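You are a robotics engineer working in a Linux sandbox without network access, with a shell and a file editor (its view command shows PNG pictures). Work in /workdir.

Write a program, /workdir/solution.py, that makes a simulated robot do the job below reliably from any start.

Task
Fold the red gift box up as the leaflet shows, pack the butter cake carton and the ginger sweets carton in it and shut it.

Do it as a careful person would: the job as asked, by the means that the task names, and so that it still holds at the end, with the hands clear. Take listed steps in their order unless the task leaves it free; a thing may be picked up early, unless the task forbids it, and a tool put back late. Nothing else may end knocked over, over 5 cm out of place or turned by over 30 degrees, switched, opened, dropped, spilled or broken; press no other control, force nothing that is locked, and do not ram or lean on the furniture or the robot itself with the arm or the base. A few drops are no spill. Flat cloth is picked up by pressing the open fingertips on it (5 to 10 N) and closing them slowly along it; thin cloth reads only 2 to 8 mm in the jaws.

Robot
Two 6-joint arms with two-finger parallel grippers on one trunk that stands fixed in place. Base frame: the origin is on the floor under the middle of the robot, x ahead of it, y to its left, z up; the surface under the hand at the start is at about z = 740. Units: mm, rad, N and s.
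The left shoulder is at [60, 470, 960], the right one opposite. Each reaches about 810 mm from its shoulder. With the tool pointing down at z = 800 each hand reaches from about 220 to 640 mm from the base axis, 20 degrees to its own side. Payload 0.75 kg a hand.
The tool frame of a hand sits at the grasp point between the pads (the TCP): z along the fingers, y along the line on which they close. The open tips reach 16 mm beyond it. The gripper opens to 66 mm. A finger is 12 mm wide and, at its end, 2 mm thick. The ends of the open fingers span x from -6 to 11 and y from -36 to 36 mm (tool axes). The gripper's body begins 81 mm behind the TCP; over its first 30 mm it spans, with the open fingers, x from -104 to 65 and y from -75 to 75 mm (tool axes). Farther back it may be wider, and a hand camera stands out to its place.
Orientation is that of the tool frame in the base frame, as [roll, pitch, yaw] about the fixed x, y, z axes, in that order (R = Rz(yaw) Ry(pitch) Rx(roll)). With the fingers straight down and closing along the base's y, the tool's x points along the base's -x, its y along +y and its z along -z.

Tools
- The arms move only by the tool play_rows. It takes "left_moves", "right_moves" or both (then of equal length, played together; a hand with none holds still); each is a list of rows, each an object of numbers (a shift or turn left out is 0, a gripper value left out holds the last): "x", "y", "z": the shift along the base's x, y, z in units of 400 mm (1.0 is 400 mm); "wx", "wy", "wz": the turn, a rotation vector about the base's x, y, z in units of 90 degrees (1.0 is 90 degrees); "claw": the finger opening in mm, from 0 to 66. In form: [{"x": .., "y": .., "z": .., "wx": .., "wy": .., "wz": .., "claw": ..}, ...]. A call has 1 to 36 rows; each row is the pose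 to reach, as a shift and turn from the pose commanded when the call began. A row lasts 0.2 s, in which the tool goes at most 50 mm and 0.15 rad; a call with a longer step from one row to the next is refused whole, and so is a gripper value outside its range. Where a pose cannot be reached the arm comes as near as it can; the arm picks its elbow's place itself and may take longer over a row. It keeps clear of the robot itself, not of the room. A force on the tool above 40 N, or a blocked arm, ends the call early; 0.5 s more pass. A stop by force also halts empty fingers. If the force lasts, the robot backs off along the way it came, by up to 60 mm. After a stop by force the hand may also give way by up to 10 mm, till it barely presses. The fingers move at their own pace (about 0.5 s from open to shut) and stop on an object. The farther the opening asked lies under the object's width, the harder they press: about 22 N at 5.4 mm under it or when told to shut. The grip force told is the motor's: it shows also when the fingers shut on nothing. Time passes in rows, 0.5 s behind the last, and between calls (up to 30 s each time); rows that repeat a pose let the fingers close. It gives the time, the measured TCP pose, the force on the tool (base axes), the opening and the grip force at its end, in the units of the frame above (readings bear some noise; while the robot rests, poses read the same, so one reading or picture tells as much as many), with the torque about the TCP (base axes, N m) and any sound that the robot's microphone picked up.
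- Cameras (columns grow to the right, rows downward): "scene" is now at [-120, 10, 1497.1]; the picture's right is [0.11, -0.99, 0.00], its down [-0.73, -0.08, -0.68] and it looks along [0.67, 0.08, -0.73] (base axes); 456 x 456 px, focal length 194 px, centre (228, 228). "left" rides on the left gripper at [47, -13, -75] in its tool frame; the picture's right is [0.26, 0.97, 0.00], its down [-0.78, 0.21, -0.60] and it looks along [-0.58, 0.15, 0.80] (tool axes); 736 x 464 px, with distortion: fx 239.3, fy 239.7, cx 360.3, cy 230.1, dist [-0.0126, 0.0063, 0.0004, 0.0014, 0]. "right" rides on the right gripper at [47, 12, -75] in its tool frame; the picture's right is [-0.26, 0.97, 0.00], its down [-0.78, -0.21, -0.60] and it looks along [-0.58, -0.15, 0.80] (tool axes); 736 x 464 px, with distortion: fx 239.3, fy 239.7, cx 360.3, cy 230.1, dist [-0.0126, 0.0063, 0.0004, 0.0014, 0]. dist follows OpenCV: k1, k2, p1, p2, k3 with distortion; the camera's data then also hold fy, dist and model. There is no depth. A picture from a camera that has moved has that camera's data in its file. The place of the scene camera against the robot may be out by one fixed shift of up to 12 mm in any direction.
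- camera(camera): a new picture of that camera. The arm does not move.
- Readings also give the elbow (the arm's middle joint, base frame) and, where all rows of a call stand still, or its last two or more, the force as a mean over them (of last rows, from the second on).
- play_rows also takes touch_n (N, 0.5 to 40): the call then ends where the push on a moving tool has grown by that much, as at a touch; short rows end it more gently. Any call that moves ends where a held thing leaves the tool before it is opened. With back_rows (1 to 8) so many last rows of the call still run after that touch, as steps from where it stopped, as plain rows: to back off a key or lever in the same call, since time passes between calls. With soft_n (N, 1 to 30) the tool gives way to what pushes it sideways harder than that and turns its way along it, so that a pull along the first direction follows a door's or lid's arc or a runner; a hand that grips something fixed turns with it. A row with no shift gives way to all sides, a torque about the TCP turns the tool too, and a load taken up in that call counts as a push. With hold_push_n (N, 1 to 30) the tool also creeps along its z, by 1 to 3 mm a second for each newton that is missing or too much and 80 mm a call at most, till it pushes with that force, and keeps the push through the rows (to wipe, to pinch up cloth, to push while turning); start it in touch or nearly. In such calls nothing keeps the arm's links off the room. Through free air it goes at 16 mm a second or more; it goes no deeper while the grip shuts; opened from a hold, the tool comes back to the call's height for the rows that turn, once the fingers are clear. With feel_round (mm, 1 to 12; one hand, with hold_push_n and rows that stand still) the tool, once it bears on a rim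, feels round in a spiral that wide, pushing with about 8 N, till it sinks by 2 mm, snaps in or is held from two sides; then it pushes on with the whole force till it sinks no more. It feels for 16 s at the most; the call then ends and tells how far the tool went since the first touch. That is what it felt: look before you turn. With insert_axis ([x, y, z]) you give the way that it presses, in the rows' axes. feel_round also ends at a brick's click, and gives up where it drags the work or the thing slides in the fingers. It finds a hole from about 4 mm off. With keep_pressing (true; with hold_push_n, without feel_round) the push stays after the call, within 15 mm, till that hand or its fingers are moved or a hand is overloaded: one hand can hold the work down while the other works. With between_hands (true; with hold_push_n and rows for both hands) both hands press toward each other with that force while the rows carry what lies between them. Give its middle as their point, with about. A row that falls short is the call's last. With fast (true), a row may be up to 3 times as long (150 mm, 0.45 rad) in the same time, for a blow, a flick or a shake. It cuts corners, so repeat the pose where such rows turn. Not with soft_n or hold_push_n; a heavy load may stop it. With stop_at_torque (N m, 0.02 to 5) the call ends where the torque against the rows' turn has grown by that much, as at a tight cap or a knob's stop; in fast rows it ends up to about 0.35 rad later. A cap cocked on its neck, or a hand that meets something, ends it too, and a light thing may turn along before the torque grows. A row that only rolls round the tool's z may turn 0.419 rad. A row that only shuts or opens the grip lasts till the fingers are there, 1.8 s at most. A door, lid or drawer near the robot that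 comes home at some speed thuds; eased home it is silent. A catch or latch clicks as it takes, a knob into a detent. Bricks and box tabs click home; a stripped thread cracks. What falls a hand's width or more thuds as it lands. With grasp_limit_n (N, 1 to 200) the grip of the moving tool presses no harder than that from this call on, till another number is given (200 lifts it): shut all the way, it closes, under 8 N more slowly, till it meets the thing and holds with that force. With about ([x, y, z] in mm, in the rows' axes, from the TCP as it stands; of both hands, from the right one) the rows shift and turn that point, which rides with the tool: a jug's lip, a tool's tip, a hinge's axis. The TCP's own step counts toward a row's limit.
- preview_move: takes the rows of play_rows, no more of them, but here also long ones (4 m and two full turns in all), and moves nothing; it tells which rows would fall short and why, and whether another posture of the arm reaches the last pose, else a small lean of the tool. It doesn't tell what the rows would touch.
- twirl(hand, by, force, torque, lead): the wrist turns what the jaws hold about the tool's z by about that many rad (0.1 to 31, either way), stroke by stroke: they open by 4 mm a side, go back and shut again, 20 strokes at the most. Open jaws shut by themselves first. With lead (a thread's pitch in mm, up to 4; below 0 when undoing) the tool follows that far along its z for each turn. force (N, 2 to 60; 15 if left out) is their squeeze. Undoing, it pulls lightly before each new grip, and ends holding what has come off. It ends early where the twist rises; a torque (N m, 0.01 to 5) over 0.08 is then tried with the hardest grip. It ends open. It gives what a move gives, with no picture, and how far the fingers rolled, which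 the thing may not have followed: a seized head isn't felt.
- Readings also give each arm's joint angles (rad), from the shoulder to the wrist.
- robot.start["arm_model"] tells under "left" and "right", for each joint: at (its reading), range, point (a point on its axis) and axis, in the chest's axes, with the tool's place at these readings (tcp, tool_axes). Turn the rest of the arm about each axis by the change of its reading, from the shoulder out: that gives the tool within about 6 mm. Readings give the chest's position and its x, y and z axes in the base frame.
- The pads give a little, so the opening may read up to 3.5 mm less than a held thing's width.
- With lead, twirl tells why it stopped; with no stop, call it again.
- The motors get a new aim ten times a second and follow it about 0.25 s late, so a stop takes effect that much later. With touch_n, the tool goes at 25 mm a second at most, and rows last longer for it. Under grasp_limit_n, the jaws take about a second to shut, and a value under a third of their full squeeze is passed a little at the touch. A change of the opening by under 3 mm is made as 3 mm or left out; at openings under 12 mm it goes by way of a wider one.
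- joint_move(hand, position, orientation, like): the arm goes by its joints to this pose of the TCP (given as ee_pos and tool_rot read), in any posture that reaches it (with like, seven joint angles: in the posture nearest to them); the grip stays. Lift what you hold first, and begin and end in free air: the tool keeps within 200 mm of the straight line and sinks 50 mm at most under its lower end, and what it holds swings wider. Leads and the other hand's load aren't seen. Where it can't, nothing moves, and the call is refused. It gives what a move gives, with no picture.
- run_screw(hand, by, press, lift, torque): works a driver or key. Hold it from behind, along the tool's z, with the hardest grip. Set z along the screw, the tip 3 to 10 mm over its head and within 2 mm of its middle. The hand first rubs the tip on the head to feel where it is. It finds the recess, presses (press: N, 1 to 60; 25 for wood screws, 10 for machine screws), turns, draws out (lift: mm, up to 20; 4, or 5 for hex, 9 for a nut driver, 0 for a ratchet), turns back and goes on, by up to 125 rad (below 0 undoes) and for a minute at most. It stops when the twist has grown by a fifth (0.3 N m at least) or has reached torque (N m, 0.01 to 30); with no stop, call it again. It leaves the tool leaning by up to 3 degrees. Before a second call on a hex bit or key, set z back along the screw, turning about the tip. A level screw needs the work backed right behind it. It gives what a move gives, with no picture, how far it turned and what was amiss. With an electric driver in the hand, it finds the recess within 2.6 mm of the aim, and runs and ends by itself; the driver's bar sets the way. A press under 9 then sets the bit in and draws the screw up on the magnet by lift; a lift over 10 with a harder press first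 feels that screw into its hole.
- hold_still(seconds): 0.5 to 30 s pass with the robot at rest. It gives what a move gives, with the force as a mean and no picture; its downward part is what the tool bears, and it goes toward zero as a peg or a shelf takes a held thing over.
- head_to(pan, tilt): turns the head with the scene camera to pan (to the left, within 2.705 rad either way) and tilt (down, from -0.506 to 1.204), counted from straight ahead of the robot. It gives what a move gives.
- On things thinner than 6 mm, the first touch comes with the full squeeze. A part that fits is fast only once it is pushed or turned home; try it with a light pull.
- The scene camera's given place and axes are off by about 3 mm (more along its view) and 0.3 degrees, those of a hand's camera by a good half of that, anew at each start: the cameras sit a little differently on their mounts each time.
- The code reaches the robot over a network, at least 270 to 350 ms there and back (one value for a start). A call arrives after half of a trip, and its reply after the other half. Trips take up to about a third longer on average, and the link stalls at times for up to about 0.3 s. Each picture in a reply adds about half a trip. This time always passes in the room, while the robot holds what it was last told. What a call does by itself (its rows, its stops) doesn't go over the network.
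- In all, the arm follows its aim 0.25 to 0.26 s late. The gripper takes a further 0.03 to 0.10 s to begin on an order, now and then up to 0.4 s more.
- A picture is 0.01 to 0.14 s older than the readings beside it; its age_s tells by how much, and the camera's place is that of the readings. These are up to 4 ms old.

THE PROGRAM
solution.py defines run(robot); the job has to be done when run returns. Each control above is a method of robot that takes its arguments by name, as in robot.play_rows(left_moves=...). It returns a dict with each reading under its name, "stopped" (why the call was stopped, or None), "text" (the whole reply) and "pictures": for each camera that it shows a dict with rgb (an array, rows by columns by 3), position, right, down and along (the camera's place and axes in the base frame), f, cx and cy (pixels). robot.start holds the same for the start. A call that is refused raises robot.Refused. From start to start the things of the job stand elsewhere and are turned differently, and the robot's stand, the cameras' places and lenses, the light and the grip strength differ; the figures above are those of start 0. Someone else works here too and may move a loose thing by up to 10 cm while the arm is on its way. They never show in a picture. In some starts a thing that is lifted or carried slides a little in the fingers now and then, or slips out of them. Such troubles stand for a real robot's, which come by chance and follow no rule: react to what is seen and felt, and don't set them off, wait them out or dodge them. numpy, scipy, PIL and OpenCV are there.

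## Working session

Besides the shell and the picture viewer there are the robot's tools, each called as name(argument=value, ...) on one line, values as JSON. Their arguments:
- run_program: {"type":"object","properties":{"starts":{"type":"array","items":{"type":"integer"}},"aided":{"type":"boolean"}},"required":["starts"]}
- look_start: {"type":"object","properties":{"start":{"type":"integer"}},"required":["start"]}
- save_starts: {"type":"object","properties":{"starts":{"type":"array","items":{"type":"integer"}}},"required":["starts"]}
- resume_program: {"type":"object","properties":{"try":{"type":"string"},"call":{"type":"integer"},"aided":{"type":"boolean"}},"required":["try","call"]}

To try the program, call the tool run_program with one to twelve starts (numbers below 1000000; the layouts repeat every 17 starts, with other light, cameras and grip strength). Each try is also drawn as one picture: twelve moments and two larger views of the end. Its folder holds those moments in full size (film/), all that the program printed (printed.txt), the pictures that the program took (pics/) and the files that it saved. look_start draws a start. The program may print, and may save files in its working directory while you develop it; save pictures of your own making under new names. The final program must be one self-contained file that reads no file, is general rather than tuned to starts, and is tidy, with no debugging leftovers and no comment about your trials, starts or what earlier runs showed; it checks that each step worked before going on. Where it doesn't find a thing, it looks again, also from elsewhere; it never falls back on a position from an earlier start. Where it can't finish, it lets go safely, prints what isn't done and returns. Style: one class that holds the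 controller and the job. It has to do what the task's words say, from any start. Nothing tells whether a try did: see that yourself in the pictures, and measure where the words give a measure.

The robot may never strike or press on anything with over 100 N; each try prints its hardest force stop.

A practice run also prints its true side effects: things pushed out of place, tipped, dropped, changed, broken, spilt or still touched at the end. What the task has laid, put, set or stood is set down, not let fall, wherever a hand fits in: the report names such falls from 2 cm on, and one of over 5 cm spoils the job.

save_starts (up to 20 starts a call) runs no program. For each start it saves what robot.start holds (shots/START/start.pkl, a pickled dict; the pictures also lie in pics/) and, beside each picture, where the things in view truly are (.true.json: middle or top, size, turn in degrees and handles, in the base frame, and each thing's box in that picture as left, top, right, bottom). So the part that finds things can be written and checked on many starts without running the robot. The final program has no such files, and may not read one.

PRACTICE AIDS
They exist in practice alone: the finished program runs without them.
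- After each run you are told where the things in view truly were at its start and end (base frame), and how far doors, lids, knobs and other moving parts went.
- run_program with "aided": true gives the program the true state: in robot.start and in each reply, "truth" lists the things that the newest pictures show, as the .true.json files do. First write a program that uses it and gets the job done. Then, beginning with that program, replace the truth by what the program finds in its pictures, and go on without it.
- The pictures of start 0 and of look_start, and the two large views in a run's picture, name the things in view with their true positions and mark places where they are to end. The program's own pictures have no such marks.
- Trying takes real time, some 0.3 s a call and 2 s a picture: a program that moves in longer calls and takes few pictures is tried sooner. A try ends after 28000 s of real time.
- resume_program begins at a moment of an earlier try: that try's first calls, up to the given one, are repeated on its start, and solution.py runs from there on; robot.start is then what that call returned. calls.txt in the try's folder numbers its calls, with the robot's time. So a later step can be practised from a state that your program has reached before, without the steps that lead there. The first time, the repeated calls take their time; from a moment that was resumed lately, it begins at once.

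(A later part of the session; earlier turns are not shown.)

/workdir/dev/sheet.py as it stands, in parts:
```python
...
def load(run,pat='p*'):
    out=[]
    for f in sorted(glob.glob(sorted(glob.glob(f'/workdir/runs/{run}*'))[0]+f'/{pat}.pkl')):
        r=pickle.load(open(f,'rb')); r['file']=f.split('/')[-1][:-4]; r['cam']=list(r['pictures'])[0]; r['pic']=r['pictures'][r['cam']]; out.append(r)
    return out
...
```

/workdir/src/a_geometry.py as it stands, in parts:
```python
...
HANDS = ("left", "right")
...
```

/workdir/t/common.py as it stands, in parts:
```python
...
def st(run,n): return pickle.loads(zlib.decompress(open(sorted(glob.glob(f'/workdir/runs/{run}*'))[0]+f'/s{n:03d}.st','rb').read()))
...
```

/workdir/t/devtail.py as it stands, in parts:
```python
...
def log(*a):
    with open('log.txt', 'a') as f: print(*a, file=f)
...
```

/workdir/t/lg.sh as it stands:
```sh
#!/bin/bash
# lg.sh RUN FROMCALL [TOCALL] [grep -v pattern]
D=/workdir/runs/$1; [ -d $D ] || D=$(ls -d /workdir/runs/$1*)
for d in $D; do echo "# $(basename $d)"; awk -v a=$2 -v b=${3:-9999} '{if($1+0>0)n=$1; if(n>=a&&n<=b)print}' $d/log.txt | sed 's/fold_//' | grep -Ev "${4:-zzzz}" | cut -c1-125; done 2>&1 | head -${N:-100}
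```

```bash
cd /workdir && t/lg.sh 076_start103 322 346; t/lg.sh 076_start107 434 450; t/lg.sh 076_start108 430 468 ; t/lg.sh 076_start113 372 388;  t/lg.sh 076_start113 402 442; t/lg.sh 076_start113 500 510; grep -n -B6 -A12 "FAIL" runs/076_start115/log.txt | cut -c1-140
```

```text
# 076_start103
332 flick L -233,-1,12 e-1,-1,0 F1,2,5 c66 | 
333 flick L -223,0,1 e0,0,1 F-17,-9,10 c66 | 
334 !! play_rows ['stopped in row 3 (right hand): the force on the tool passed its limit at 40 N (the readings are from after
334 flick L -223,2,6 e-28,2,-47 F0,1,5 c66 | lo=2 y=7
334 == FAIL RuntimeError('a move was stopped: stopped in row 3 (right hand): the force on the tool passed its limit at 40 N (
335 let_go L -206,3,111 e4,2,5 F1,2,-7 c66 | 
337 let_go R -53,-7,105 e5,2,7 F-1,-1,-6 c10 | rfe=83
# 076_start107
440 pick R -379,-62,30 e-1,1,1 F1,1,6 c66 | 
441 !! play_rows ['stopped in row 3 (right hand): the force on the tool passed its limit at 40 N (the readings are from after
441 pick R -378,-63,18 e-1,0,11 F1,-2,8 c66 | 
441 == FAIL RuntimeError('a move was stopped: stopped in row 3 (right hand): the force on the tool passed its limit at 40 N (
442 let_go R -378,-58,118 e0,5,5 F0,0,-9 c66 | 
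444 let_go L -151,-15,120 e1,1,8 F5,8,-10 c66 | 
# 076_start108
431 pick L -373,41,29 e-3,-5,-2 F-1,-4,4 c66 | 
432 pick L -373,43,9 e-3,-4,0 F0,-1,5 c66 | 
433 pick L -373,43,8 e-3,-3,-1 F0,-3,6 c47 | 
434 pick L -374,43,25 e-3,-4,-2 F0,-2,-9 c47 | 
435 pack L -1,-26,86 e-1,-1,-3 F-18,-7,0 c47 | 
436 pack L 6,23,69 e6,19,37 F-17,-4,22 c47 | L=-14
437 !! play_rows ['stopped in row 5 (left hand): the force on the tool passed its limit at 40 N (the readings are from after 
437 pack L 4,24,44 e4,18,31 F0,-1,-7 c47 | L=-6 x=386 yaw=-93
437 == FAIL RuntimeError('a move was stopped: stopped in row 5 (left hand): the force on the tool passed its limit at 40 N (t
438 let_go L -364,57,131 e7,11,37 F6,11,-2 c47 | L=-4 x=390 y=-12 yaw=-96
439 put_down L -365,56,65 e5,9,38 F1,2,5 c47 | 
440 put_down L -365,55,46 e5,9,37 F0,2,5 c47 | 
441 put_down L -364,60,108 e7,13,39 F-1,0,-8 c66 | 
443 let_go R -151,-16,121 e2,2,8 F4,9,-8 c66 | x=386 y=-14
452 press_ridge R -79,-16,85 e-1,-1,0 F-6,-7,5 c57 | 
453 press_ridge R -79,-16,71 e-1,-1,1 F-10,-9,28 c57 | 
457 look_inside L -51,-25,103 e-1,0,-1 F-12,-11,0 c66 | 
459 look_inside L -199,-26,127 e1,-1,-2 F9,10,-2 c66 | 
465 pick L -376,-27,31 e-3,-4,0 F-1,-4,4 c66 | 
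466 pick L -376,-27,9 e-2,-3,0 F-1,-2,5 c66 | 
467 pick L -376,-27,8 e-2,-3,-1 F-1,-5,4 c47 | 
468 pick L -376,-27,25 e-2,-4,-2 F1,-2,-8 c47 | 
# 076_start113
372 lock_side L -87,-21,83 e-1,-1,-2 F-12,-6,10 c40 | lfe=99 lbe=96 lo=91 lt=16 li=40 rfe=87 rbe=84
373 lock_side L -72,-22,66 e1,-2,-2 F1,-2,12 c40 | lfe=90 lbe=89 lo=89 lt=97 li=27
374 lock_side L -73,-22,60 e3,-2,0 F4,0,9 c40 | li=39
375 lock_side L -150,-20,81 e0,0,1 F-3,-5,4 c46 | lbe=86 lo=50 lt=56 li=27
376 lock_side L -68,-21,63 e-2,-1,-3 F-3,-2,0 c33 | lbe=90 lo=90 lt=76 li=32
377 lock_side L -72,-21,23 e2,-1,-1 F-11,-5,5 c35 | lt=94 li=67
378 lock_side L -81,-21,24 e-3,-1,0 F-7,-6,18 c20 | F=90 lt=70 li=110 y=-2
379 lock_side L -86,-22,19 e-1,-2,-5 F13,6,-6 c15 | rbe=82 ro=37 y=0
380 lock_side L -88,-22,20 e-3,-2,-4 F-8,-6,0 c8 | ro=34
381 !! play_rows ['heard: click, click', 'stopped in row 12 (left hand): the force on the tool passed its limit at 40 N (the 
381 lock_side L -81,-21,32 e4,-1,8 F5,0,6 c11 | lt=80 li=100 rfe=92 rbe=88 tilt=5
381 == FAIL RuntimeError('a move was stopped: stopped in row 12 (left hand): the force on the tool passed its limit at 40 N (
382 let_go L -82,-34,105 e-13,5,-20 F-8,3,-22 c20 | rfe=89 rbe=82 yaw=-87 tilt=0
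384 travel L -291,22,192 e0,-1,2 F0,-4,-1 c66 | L=-2
385 let_go R -106,-1,153 e4,4,9 F1,1,-6 c29 | 
# 076_start113
402 lock_side L -83,-24,82 e2,-4,-3 F-4,-5,6 c40 | 
403 lock_side L -74,-23,68 e-1,-3,0 F-10,-6,17 c40 | lt=94 li=86
404 lock_side L -73,-23,62 e3,-3,2 F-3,-3,14 c40 | 
405 lock_side L -150,-19,81 e0,1,1 F-4,-6,5 c46 | B=88 rw=-4 y=2
406 lock_side L -69,-23,60 e-3,-3,-6 F-5,-3,0 c33 | 
407 lock_side L -75,-19,23 e-1,1,-1 F-13,-4,5 c34 | 
408 lock_side L -80,-21,23 e-2,-1,-1 F1,-1,17 c18 | rw=-2 y=-1
409 lock_side L -85,-22,20 e0,-2,-4 F13,6,-6 c14 | lt=92 li=88 y=1
410 lock_side L -87,-22,20 e-2,-2,-4 F-10,-5,1 c8 | y=3
411 !! play_rows ['stopped in row 12 (left hand): the force on the tool passed its limit at 40 N (the readings are from after
411 lock_side L -79,-26,28 e6,-6,4 F7,1,5 c12 | lt=94 li=87 rw=-0 x=362 y=-1 yaw=-85 tilt=3
411 == FAIL RuntimeError('a move was stopped: stopped in row 12 (left hand): the force on the tool passed its limit at 40 N (
412 let_go L -66,-43,126 e3,2,6 F0,1,-6 c21 | x=360 y=-3 tilt=5
414 travel L -288,30,192 e0,0,2 F1,0,0 c66 | x=364 tilt=0
415 let_go R -113,7,163 e4,2,10 F1,0,-6 c31 | 
420 LOOK off {'lt': -15, 'li': 27, 'ro': 9}
424 LOOK off {'lt': -15, 'li': 27, 'ro': 9}
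425 press_ears R -89,1,66 e2,1,4 F1,1,8 c28 | 
426 press_ears R -88,8,63 e3,8,15 F-4,0,26 c22 | tilt=2
428 LOOK off {'lt': -15, 'li': 27, 'ro': 9}
431 lock_side L -174,-19,60 e-1,1,1 F-3,-4,6 c40 | 
432 lock_side L -86,-25,81 e-1,-5,-4 F-5,-4,8 c40 | 
433 lock_side L -74,-23,68 e-1,-3,0 F-7,-5,15 c40 | tilt=0
434 lock_side L -74,-23,62 e2,-3,2 F-2,-2,12 c40 | 
435 lock_side L -151,-20,80 e-1,0,0 F-5,-6,6 c46 | li=85 rw=-2 y=-1
436 lock_side L -68,-23,60 e-2,-3,-6 F-8,-5,2 c34 | 
437 lock_side L -75,-21,22 e-1,-1,-2 F-14,-5,3 c34 | 
438 lock_side L -80,-22,24 e-2,-2,0 F2,-1,16 c19 | li=87 rw=-0 y=-4 yaw=-83
439 lock_side L -86,-21,20 e-1,-1,-4 F13,6,-6 c14 | F=89 y=-2
440 lock_side L -89,-21,20 e-4,-1,-4 F-9,-5,1 c8 | y=0
441 lock_side L -84,-25,21 e1,-5,-3 F-23,-11,18 c15 | x=361 y=-2
442 lock_side L -87,-21,18 e-2,-1,-6 F13,6,-6 c13 | tilt=3
# 076_start113
500 pick L -407,69,9 e-2,-2,0 F1,2,5 c66 | 
501 pick L -407,69,9 e-2,-2,0 F1,-1,5 c47 | 
502 pick L -408,68,26 e-3,-4,-1 F0,1,-9 c47 | 
503 pack L -1,-27,88 e-1,-2,-1 F-15,-5,-1 c47 | 
504 pack L 6,23,69 e6,19,37 F-17,-3,26 c47 | L=-14
505 !! play_rows ['stopped in row 5 (left hand): the force on the tool passed its limit at 40 N (the readings are from after 
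505 pack L 4,23,47 e4,17,34 F12,6,-6 c47 | L=-5 x=379 yaw=-88
505 == FAIL RuntimeError('a move was stopped: stopped in row 5 (left hand): the force on the tool passed its limit at 40 N (t
506 let_go L -396,81,129 e9,10,35 F5,10,-5 c47 | L=-3 x=385 y=0 yaw=-91
507 put_down L -398,79,62 e8,8,35 F1,2,4 c47 | 
508 put_down L -398,78,44 e7,7,35 F0,2,5 c47 | 
509 put_down L -399,81,104 e7,10,35 F0,0,-7 c66 | 
4-55 pick L -370,25,29 e-2,-5,-2 F-5,-6,3 c66 | 
5-56 pick L -369,26,7 e-1,-4,-2 F-2,-1,4 c66 | 
6-57 pick L -369,27,6 e-1,-3,-3 F-3,-4,4 c47 | 
7-58 pick L -368,26,25 e0,-4,-2 F-1,-2,-7 c48 | 
8-59 !! play_rows ['stopped in row 1 (left hand): the held thing left the tool; the commanded pose is now the measured one']
9-59 put_down L -369,28,28 e70,39,1 F1,2,1 c24 | 
10:59 == FAIL RuntimeError('a move was stopped: stopped in row 1 (left hand): the held thing left the tool; the commanded pose is now the me
11-60 let_go L -367,31,129 e1,3,6 F-1,-1,-6 c34 | 
12-77 pick L -370,29,30 e1,0,-1 F1,3,4 c66 | 
13-78 pick L -370,28,9 e1,-1,0 F1,3,4 c66 | 
14-79 pick L -371,28,9 e1,-1,0 F1,4,4 c47 | 
15-80 pick L -372,26,25 e-1,-4,-2 F0,-1,-8 c47 | 
16-81 put_down L -439,30,27 e0,0,0 F5,7,-7 c47 | 
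17-82 put_down L -440,29,9 e-1,-1,0 F2,1,6 c47 | 
18-83 put_down L -440,31,69 e-1,1,0 F0,-2,-8 c66 | 
19-86 == get the butter cake carton out of the way 141 x=343 y=-113 yaw=-90 [368,328,750],-179,0
20-92 == get the ginger sweets carton out of the way 152 x=343 y=-113 yaw=-90 [343,-403,749],156,0
21-99 slide R -131,3,3 e-10,8,0 F-18,-1,25 c0 | x=308 y=-5 yaw=-94
22-100 hold R -119,-6,19 e2,-1,-2 F2,1,-7 c0 | x=305 y=2
```

```bash
cd /workdir && cat > t/fm.py <<'E'
from common import *
import collections
D=collections.defaultdict(list)
for d in sorted(glob.glob(f'/workdir/runs/{sys.argv[1]}*')):
    name={}
    for l in open(d+'/log.txt'):
        w=l.split()
        if w[0].isdigit() and len(w)>2 and w[2] in 'LR': name[int(w[0])]=w[1]+w[2]
    for n,w in name.items():
        try: a,b=st(os.path.basename(d),n)
        except FileNotFoundError: continue
        for h in HANDS:
            f=np.linalg.norm(a['reading'][h+'_contact_force'])
            if f>float(sys.argv[2]): D[w,h].append((round(f),d.split('start')[1],n,np.round(a['reading'][h+'_contact_force']).astype(int).tolist()))
for k,v in D.items(): print(k,len(v),sorted(v)[::-1][:3])
E
cd t; python3 fm.py 076 30; python3 - <<'E'
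from common import *
for r in load('076_start107','p4[2-6]*'):
    t=[v for k,v in r['things'].items() if 'ginger' in k][0]
    print(r['file'],t['centre'],t['yaw'],t['tilt'])
for n in (440,464,465,466):
    try: print(n,st('076_start107',n)[0]['cartons']['ginger sweets'])
    except Exception as e: pass
E
```

```text
('flickL', 'right') 37 [(36, '107', 117, [-13, -21, 26]), (35, '115', 343, [-9, -22, 25]), (35, '115', 141, [-9, -17, 29])]
('fold_earL', 'right') 18 [(36, '115', 232, [-15, -17, 28]), (32, '115', 250, [-11, -15, 26]), (32, '111', 209, [2, 6, 32])]
('fold_earR', 'left') 15 [(33, '110', 257, [6, -4, 32]), (32, '113', 293, [-9, 8, 29]), (32, '109', 262, [-6, 9, 30])]
('slideL', 'left') 10 [(35, '111', 76, [-4, 20, 28]), (35, '103', 276, [-19, 9, 28]), (34, '113', 94, [-2, 19, 28])]
('flickR', 'left') 20 [(36, '110', 294, [-9, 19, 29]), (35, '115', 310, [-10, 21, 27]), (35, '111', 288, [-8, 18, 29])]
('raise_sideR', 'left') 8 [(32, '110', 303, [-9, 15, 26]), (32, '103', 314, [-9, 13, 28]), (31, '113', 322, [-5, 6, 30])]
('raise_sideL', 'right') 7 [(33, '109', 323, [-10, -16, 27]), (32, '109', 321, [-7, -13, 28]), (31, '109', 320, [-9, -15, 25])]
('lock_sideR', 'right') 1 [(34, '103', 418, [-10, -25, 21])]
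('press_ridgeL', 'left') 3 [(34, '115', 456, [-12, 13, 29]), (33, '107', 433, [-11, 12, 29]), (31, '103', 463, [-10, 10, 28])]
('pickR', 'left') 7 [(32, '115', 466, [-10, 11, 28]), (32, '107', 440, [-10, 11, 28]), (31, '115', 465, [-9, 10, 27])]
('fold_wingL', 'right') 7 [(33, '107', 518, [-11, -13, 28]), (32, '103', 522, [-10, -11, 28]), (31, '109', 484, [-10, -11, 27])]
('slideR', 'right') 5 [(35, '107', 76, [-7, -20, 28]), (34, '109', 144, [-18, -12, 26]), (32, '113', 118, [-2, -18, 27])]
('packL', 'left') 2 [(31, '113', 504, [-5, 17, 26]), (30, '107', 417, [-6, 16, 25])]
('fold_wallL', 'right') 6 [(31, '111', 132, [3, 7, 30]), (31, '110', 138, [-6, -8, 30]), (31, '108', 151, [4, 6, 30])]
('press_ridgeR', 'right') 5 [(32, '113', 605, [-13, -10, 27]), (32, '113', 521, [-12, -11, 28]), (31, '115', 507, [-11, -11, 26])]
('look_insideL', 'right') 5 [(31, '113', 527, [-11, -10, 28]), (31, '108', 459, [-10, -9, 28]), (31, '108', 457, [-10, -8, 28])]
('pickL', 'right') 7 [(32, '108', 465, [-10, -8, 29]), (31, '113', 536, [-11, -9, 27]), (31, '113', 534, [-11, -9, 28])]
('lock_sideL', 'left') 2 [(35, '110', 364, [-12, 23, 23]), (31, '113', 441, [-13, 21, 18])]
('lock_sideR', 'left') 2 [(31, '111', 380, [-9, 14, 26]), (30, '113', 469, [-6, 14, 26])]
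('packL', 'right') 2 [(31, '113', 541, [-9, -8, 28]), (30, '117', 434, [-10, -9, 27])]
('packR', 'left') 3 [(32, '115', 471, [-10, 12, 28]), (31, '115', 470, [-9, 10, 28]), (31, '115', 467, [-10, 11, 28])]
('look_insideR', 'left') 1 [(31, '115', 472, [-9, 10, 28])]
('fold_tuckR', 'left') 1 [(30, '115', 480, [-10, 8, 27])]
('fold_wingR', 'left') 1 [(30, '115', 492, [-9, 9, 27])]
p422_left [324.0, -329.0, 749.0] 7.0 0
p430_scene [324.0, -329.0, 749.0] 7.0 0
p431_right [324.0, -329.0, 749.0] 7.0 0
p434_scene [324.0, -329.0, 749.0] 7.0 0
p435_right [324.0, -329.0, 749.0] 7.0 0
p437_right [324.0, -329.0, 749.0] 7.0 0
p439_right [315.0, -388.0, 749.0] 6.0 0
p446_scene [311.0, -420.0, 749.0] 5.0 0
p447_left [311.0, -420.0, 749.0] 5.0 0
p448_right [311.0, -420.0, 749.0] 5.0 0
p451_scene [311.0, -420.0, 749.0] 5.0 0
p452_right [311.0, -420.0, 749.0] 5.0 0
p455_scene [311.0, -420.0, 749.0] 5.0 0
p456_right [311.0, -420.0, 749.0] 5.0 0
p459_right [311.0, -420.0, 749.0] 5.0 0
p463_right [311.0, -420.0, 749.0] 5.0 0
p465_right [311.0, -420.0, 749.0] 5.0 0
440 {'name': 'ginger sweets', 'x': np.float64(313.92641755756694), 'y': np.float64(-384.79390951802645), 'z': 0, 'yaw': 8}
464 {'name': 'ginger sweets', 'x': np.float64(310.1738975227838), 'y': np.float64(-419.0519575770344), 'z': 0, 'yaw': 6}
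466 {'name': 'ginger sweets', 'x': np.float64(308.45582286318125), 'y': np.float64(-419.529719893151), 'z': 0, 'yaw': 6}
```

```bash
cd /workdir && for d in runs/076_start{103,107,108,109,110,111,115,117}; do echo "# $d"; grep -E "lock_side|click" $d/log.txt | awk '/click/{print "   ",$1,$4,$5,$6,$7; next} {split($4,p,","); if(p[3]<30 && p[1]<-77) print}' | sed 's/lock_side //' | cut -c1-90; done
```

```text
# runs/076_start103
387 L -80,-20,24 e-2,0,0 F0,0,18 c19 | lo=90 lt=72 li=108 rfe=89 y=4
    388 ['heard: click, click'] 
388 L -84,-22,21 e1,-2,-3 F15,6,-7 c14 | F=91 lt=81 li=99
415 R -81,-21,27 e-3,-1,3 F-6,-5,21 c18 | rt=69 ri=111
416 R -83,-22,24 e2,-2,0 F14,7,-4 c14 | ri=105
417 R -86,-21,24 e-1,-1,0 F-11,-7,2 c8 | rt=72 ri=108
    418 ['heard: click, click'] 
418 R -84,-20,24 e1,0,0 F-25,-11,21 c15 | rt=80 ri=100
419 R -86,-23,20 e-1,-3,-4 F13,6,-6 c14 | F=89
# runs/076_start107
355 L -82,-22,22 e3,-2,-2 F15,7,-4 c14 | lt=71 li=109
356 L -84,-22,23 e1,-2,-1 F-7,-4,0 c9 | rfe=93 rbe=90 y=-3
    357 ['heard: click, click'] 
357 L -84,-22,17 e1,-2,-7 F-13,-6,12 c16 | lt=81 li=99
358 L -85,-24,19 e0,-4,-5 F15,7,-7 c15 | tilt=2
385 R -80,-21,26 e-2,-1,2 F-10,-8,18 c18 | rfe=90 ro=90 rt=70 ri=110 x=369
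386 R -85,-22,21 e0,-2,-3 F13,7,-5 c15 | ri=108
387 R -86,-22,22 e-1,-2,-2 F-9,-7,0 c8 | rt=73 y=-5
    388 ['heard: click, click'] 
388 R -85,-21,21 e0,-1,-3 F-20,-9,16 c16 | rt=83 ri=98
389 R -87,-23,18 e-2,-3,-6 F12,7,-6 c16 | F=89 ri=96
# runs/076_start108
373 L -79,-21,23 e-1,-1,-1 F2,0,14 c18 | F=87 lt=70 li=110 rfe=98 rbe=93 x=370 y=-9
374 L -85,-22,20 e0,-2,-4 F15,7,-6 c16 | lt=78 li=102
375 L -86,-22,20 e-1,-2,-4 F-9,-5,0 c9 | rfe=94 rbe=89 ro=42 y=-6
    376 ['heard: click, click'] 
376 L -84,-22,24 e1,-2,0 F-20,-9,18 c14 | lt=82 li=98 rfe=97 rbe=91 tilt=2
377 L -86,-22,18 e-1,-2,-6 F15,7,-7 c13 | rfe=94 rbe=88 x=367 yaw=-88 tilt=0
404 R -80,-21,26 e-2,-1,2 F-8,-7,21 c18 | li=86 rfe=90 ro=90 rt=70 ri=110 x=369 yaw=-86
405 R -83,-21,22 e2,-1,-2 F13,8,-4 c14 | lt=95 ri=105 y=-8
406 R -86,-22,22 e-1,-2,-2 F-8,-8,-1 c8 | rt=73 ri=107
    407 ['heard: click, click'] 
407 R -85,-21,20 e0,-1,-4 F-18,-10,15 c16 | rt=81 ri=100
408 R -86,-21,20 e-1,-1,-4 F12,8,-6 c14 | F=89 rt=82 ri=98
# runs/076_start109
347 L -83,-22,22 e2,-2,-2 F16,6,-3 c15 | lt=74 li=106
348 L -84,-22,23 e1,-2,-1 F-6,-5,0 c8 | rfe=95 rbe=92 y=-5
    349 ['heard: click, click'] 
349 L -84,-23,19 e1,-3,-5 F-17,-9,14 c16 | lt=82 li=98
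350 L -85,-24,19 e0,-4,-5 F15,7,-8 c15 | yaw=-89
377 R -82,-20,26 e-4,0,2 F-3,-2,21 c19 | rt=70 ri=110 x=362
379 R -83,-18,29 e2,2,5 F9,7,-6 c13 | ri=108
380 R -85,-18,29 e0,2,5 F-9,-6,0 c8 | rt=72
    381 ['heard: click, click'] 
381 R -85,-18,25 e0,2,1 F-16,-7,10 c15 | rt=82 ri=98
382 R -83,-19,28 e2,1,4 F11,7,-5 c13 | F=89 ri=97
# runs/076_start110
362 L -82,-22,23 e3,-2,-1 F13,5,-3 c14 | lt=69
363 L -85,-22,23 e0,-2,-1 F-8,-7,2 c9 | lt=72 li=108 rfe=86 rbe=85 y=-2
    364 ['heard: click, click'] 
364 L -81,-21,29 e4,-1,5 F-23,-11,23 c13 | lt=82 li=99 rfe=89 rbe=88 ro=40 tilt=3
365 L -85,-22,21 e0,-2,-3 F15,7,-6 c13 | F=91 rfe=86 rbe=84 ro=35 x=368 yaw=-88 tilt=0
392 R -81,-22,26 e-3,-2,2 F-11,-8,20 c18 | ro=90 rt=70 ri=110
    396 ['heard: click, click'] 
396 R -85,-19,25 e0,1,1 F-15,-6,14 c15 | rt=82 ri=98
397 R -83,-20,28 e2,0,4 F10,7,-6 c15 | 
# runs/076_start111
355 L -80,-22,24 e-2,-2,0 F-7,-5,19 c25 | lfe=93 lbe=92 lt=71 li=101
356 L -87,-22,20 e-2,-2,-4 F11,5,-4 c16 | lfe=90 lbe=90 lt=69 li=109
357 L -89,-22,22 e-4,-2,-2 F-6,-3,1 c9 | lt=73 li=107 rfe=83 rbe=82 ro=40 y=7
    358 ['heard: click, click'] 
358 L -88,-21,18 e-3,-1,-6 F-19,-9,16 c16 | lt=81 li=100
359 L -88,-22,20 e-3,-2,-4 F10,6,-6 c14 | li=98 ro=36
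386 R -78,-21,26 e0,-1,2 F-9,-7,18 c18 | rt=71 ri=109
387 R -83,-22,22 e2,-2,-2 F12,6,-4 c15 | rt=69
388 R -85,-22,22 e0,-2,-2 F-7,-5,0 c9 | li=85 rt=73 ri=108
    389 ['heard: click, click'] 
389 R -84,-21,21 e1,-1,-3 F-15,-5,15 c15 | rt=81 ri=99
390 R -86,-23,19 e-1,-3,-5 F14,7,-7 c14 | y=5
# runs/076_start115
378 L -80,-22,26 e5,-2,2 F16,5,-3 c15 | li=106 rfe=98 y=-2
379 L -83,-22,25 e2,-2,1 F-7,-6,2 c9 | lt=78 li=102 rfe=96 rbe=89 ro=43
    380 ['heard: click, click'] 
380 L -81,-22,23 e4,-2,-1 F-16,-8,16 c15 | lt=82 li=98
381 L -84,-22,21 e1,-2,-3 F13,5,-5 c15 | rbe=88 y=0 yaw=-87
408 R -78,-18,26 e0,2,2 F-3,-2,18 c18 | rt=69 ri=111 x=365
409 R -81,-21,24 e4,-1,0 F16,9,-4 c14 | ri=105
410 R -84,-21,25 e1,-1,1 F-8,-8,1 c9 | rt=73 ri=107
    411 ['heard: click, click'] 
411 R -83,-20,22 e2,0,-2 F-16,-8,15 c15 | rt=82 ri=99
412 R -84,-22,20 e1,-2,-4 F15,10,-7 c14 | 
# runs/076_start117
372 L -79,-21,24 e-1,-1,0 F-8,-5,15 c18 | F=88 lt=70 li=110 rfe=97 y=-1
373 L -85,-22,22 e0,-2,-2 F12,7,-4 c16 | rfe=95 y=1
374 L -86,-23,22 e-1,-3,-2 F-8,-5,-1 c8 | lt=73 li=107 rfe=93 rbe=83 ro=38 y=3
    375 ['heard: click, click'] 
375 L -84,-21,23 e1,-1,-1 F-19,-8,20 c15 | lt=81 li=99 rfe=94 rbe=84
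376 L -87,-22,19 e-2,-2,-5 F12,6,-6 c16 | rbe=82 ro=35 x=367 yaw=-88
404 R -81,-22,24 e4,-2,0 F16,8,-4 c14 | ri=107
405 R -83,-21,24 e2,-1,0 F-8,-7,0 c9 | rt=75 y=1
    406 ['heard: click, click'] 
406 R -81,-21,26 e4,-1,2 F-21,-9,18 c14 | rt=82 ri=99 tilt=2
407 R -83,-22,21 e2,-2,-3 F15,8,-5 c14 | tilt=0
```

```bash
cd /workdir && grep -h -A1 "click" runs/076*/log.txt | grep -c " shut"; grep -h "held thing" -A1 runs/076*/log.txt | grep -v "^--" | cut -c1-100 | head -20; t/lg.sh 076_start109 445 530 | cut -c1-110
```

```text
0
546 !! play_rows ['stopped in row 4 (left hand): the held thing left the tool; the commanded pose is
547 shut L -17,-29,85 e-2,5,-1 F-4,-2,2 c35 | L=72 T=129 y=5
378 !! play_rows ['stopped in row 5 (right hand): the held thing left the tool; the commanded pose i
379 lock_side R -83,-18,29 e2,2,5 F9,7,-6 c13 | ri=108
508 !! play_rows ['stopped in row 8 (left hand): the held thing left the tool; the commanded pose is
509 shut L -18,-23,94 e-3,7,1 F6,3,1 c32 | L=63 T=131
393 !! play_rows ['stopped in row 5 (right hand): the held thing left the tool; the commanded pose i
394 lock_side R -83,-20,30 e2,0,6 F10,7,-5 c14 | ri=107
524 !! play_rows ['stopped in row 8 (left hand): the held thing left the tool; the commanded pose is
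525 shut L -19,-24,95 e-4,6,2 F0,0,4 c34 | L=62
636 !! play_rows ['stopped in row 8 (left hand): the held thing left the tool; the commanded pose is
637 shut L -19,-24,94 e-4,7,1 F1,1,1 c33 | L=61 T=133
59 !! play_rows ['stopped in row 1 (left hand): the held thing left the tool; the commanded pose is 
59 put_down L -369,28,28 e70,39,1 F1,2,1 c24 | 
59 == FAIL RuntimeError('a move was stopped: stopped in row 1 (left hand): the held thing left the t
60 let_go L -367,31,129 e1,3,6 F-1,-1,-6 c34 | 
538 !! play_rows ['stopped in row 8 (left hand): the held thing left the tool; the commanded pose is
539 shut L -18,-24,93 e-3,7,0 F3,2,0 c33 | L=62
# 076_start109
445 == pack the ginger sweets carton 847 L=-3 lt=94 li=86 rt=93 ri=86 x=364 y=-6 yaw=-87 [367,-6,772],-87,0
448 tuck R -56,56,199 e-1,-1,0 F-6,-11,3 c50 | 
449 tuck R -56,57,199 e-1,0,0 F-8,-11,4 c2 | L=0
450 tuck R -56,35,163 e-1,0,0 F-5,-10,7 c2 | T=119 rw=-8
451 tuck R -168,33,184 e2,-1,1 F3,9,-8 c20 | B=90 T=61 rw=-1
456 == fold the tuck flap 872 T=61 lt=94 li=86 rt=93 ri=86 x=364 y=-6 yaw=-87
459 wing R -124,73,126 e0,-2,-2 F-3,-10,6 c8 | 
460 wing R -83,14,127 e0,0,-1 F-7,-8,3 c49 | rw=92
461 wing R -48,45,126 e-2,1,-2 F-6,-12,6 c18 | L=-5 rw=161
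462 wing R -48,49,124 e-2,0,-4 F4,6,-1 c8 | L=3 rw=172
463 wing R -153,17,126 e1,-1,-1 F3,9,-9 c45 | L=-3 rw=91
467 LOOK off {'rw': 13}
467 == fold the right wing 894 L=-3 T=61 lt=94 li=86 rt=93 ri=86 x=365 y=-7 yaw=-87
476 press_ridge R -79,-37,85 e-1,-2,0 F-5,-7,6 c30 | 
477 press_ridge R -77,-38,71 e1,-3,1 F-7,-10,28 c30 | 
483 wing L -124,74,128 e0,0,0 F-4,-8,6 c8 | 
484 wing L -84,14,128 e0,0,0 F-7,-6,6 c50 | L=0 lw=92
485 wing L -47,46,127 e-1,1,-1 F-7,-8,6 c18 | L=-6 lw=162
486 wing L -47,48,125 e0,-1,-3 F7,10,-4 c7 | L=1 lw=172
487 wing L -154,17,126 e-1,-1,-2 F4,7,-10 c45 | lw=92
490 travel L -294,31,191 e-1,0,1 F3,9,-4 c66 | L=-3
492 == fold the left wing 938 L=-3 T=61 lt=93 li=86 rt=94 ri=86 x=364 y=-6 yaw=-86
498 travel L -206,60,192 e-1,0,-1 F-1,-7,3 c30 | y=-5
499 shut L -15,59,192 e0,-1,-1 F-8,-9,2 c30 | 
500 shut L -17,21,169 e-2,2,-5 F7,10,-3 c30 | L=18 T=70
501 shut L -17,5,159 e-2,1,-3 F5,8,-2 c31 | L=27
502 shut R -78,-39,84 e1,-3,-1 F4,8,-10 c30 | T=74 rw=95
503 shut R -7,69,51 e-2,-1,-4 F-9,-16,5 c0 | rw=91
504 shut R -6,60,48 e-1,-1,-7 F9,18,-9 c0 | 
505 shut L -15,-23,138 e0,0,0 F7,7,-3 c34 | L=44 T=71
506 shut L -15,-26,132 e0,2,3 F5,7,-1 c63 | L=42
507 shut L -17,-8,121 e-2,9,4 F3,1,7 c38 | L=38 T=128 x=367
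508 !! play_rows ['stopped in row 8 (left hand): the held thing left the tool; the commanded pose is now the m
509 shut L -18,-23,94 e-3,7,1 F6,3,1 c32 | L=63 T=131
510 shut L -17,-28,91 e-2,7,5 F-7,-4,5 c32 | L=67 T=128 x=365
511 shut L -14,-43,84 e1,3,5 F-4,-3,7 c49 | L=83 T=96 x=362
512 shut L -15,-46,73 e0,0,-1 F-7,-3,11 c48 | L=91 T=88
513 shut R -146,65,131 e4,5,11 F4,14,-6 c0 | 
514 shut L -11,-45,142 e4,1,8 F6,6,-7 c49 | 
524 == shut the lid 1002 lt=93 li=86 rt=93 ri=86 x=362 y=-5 yaw=-86
```

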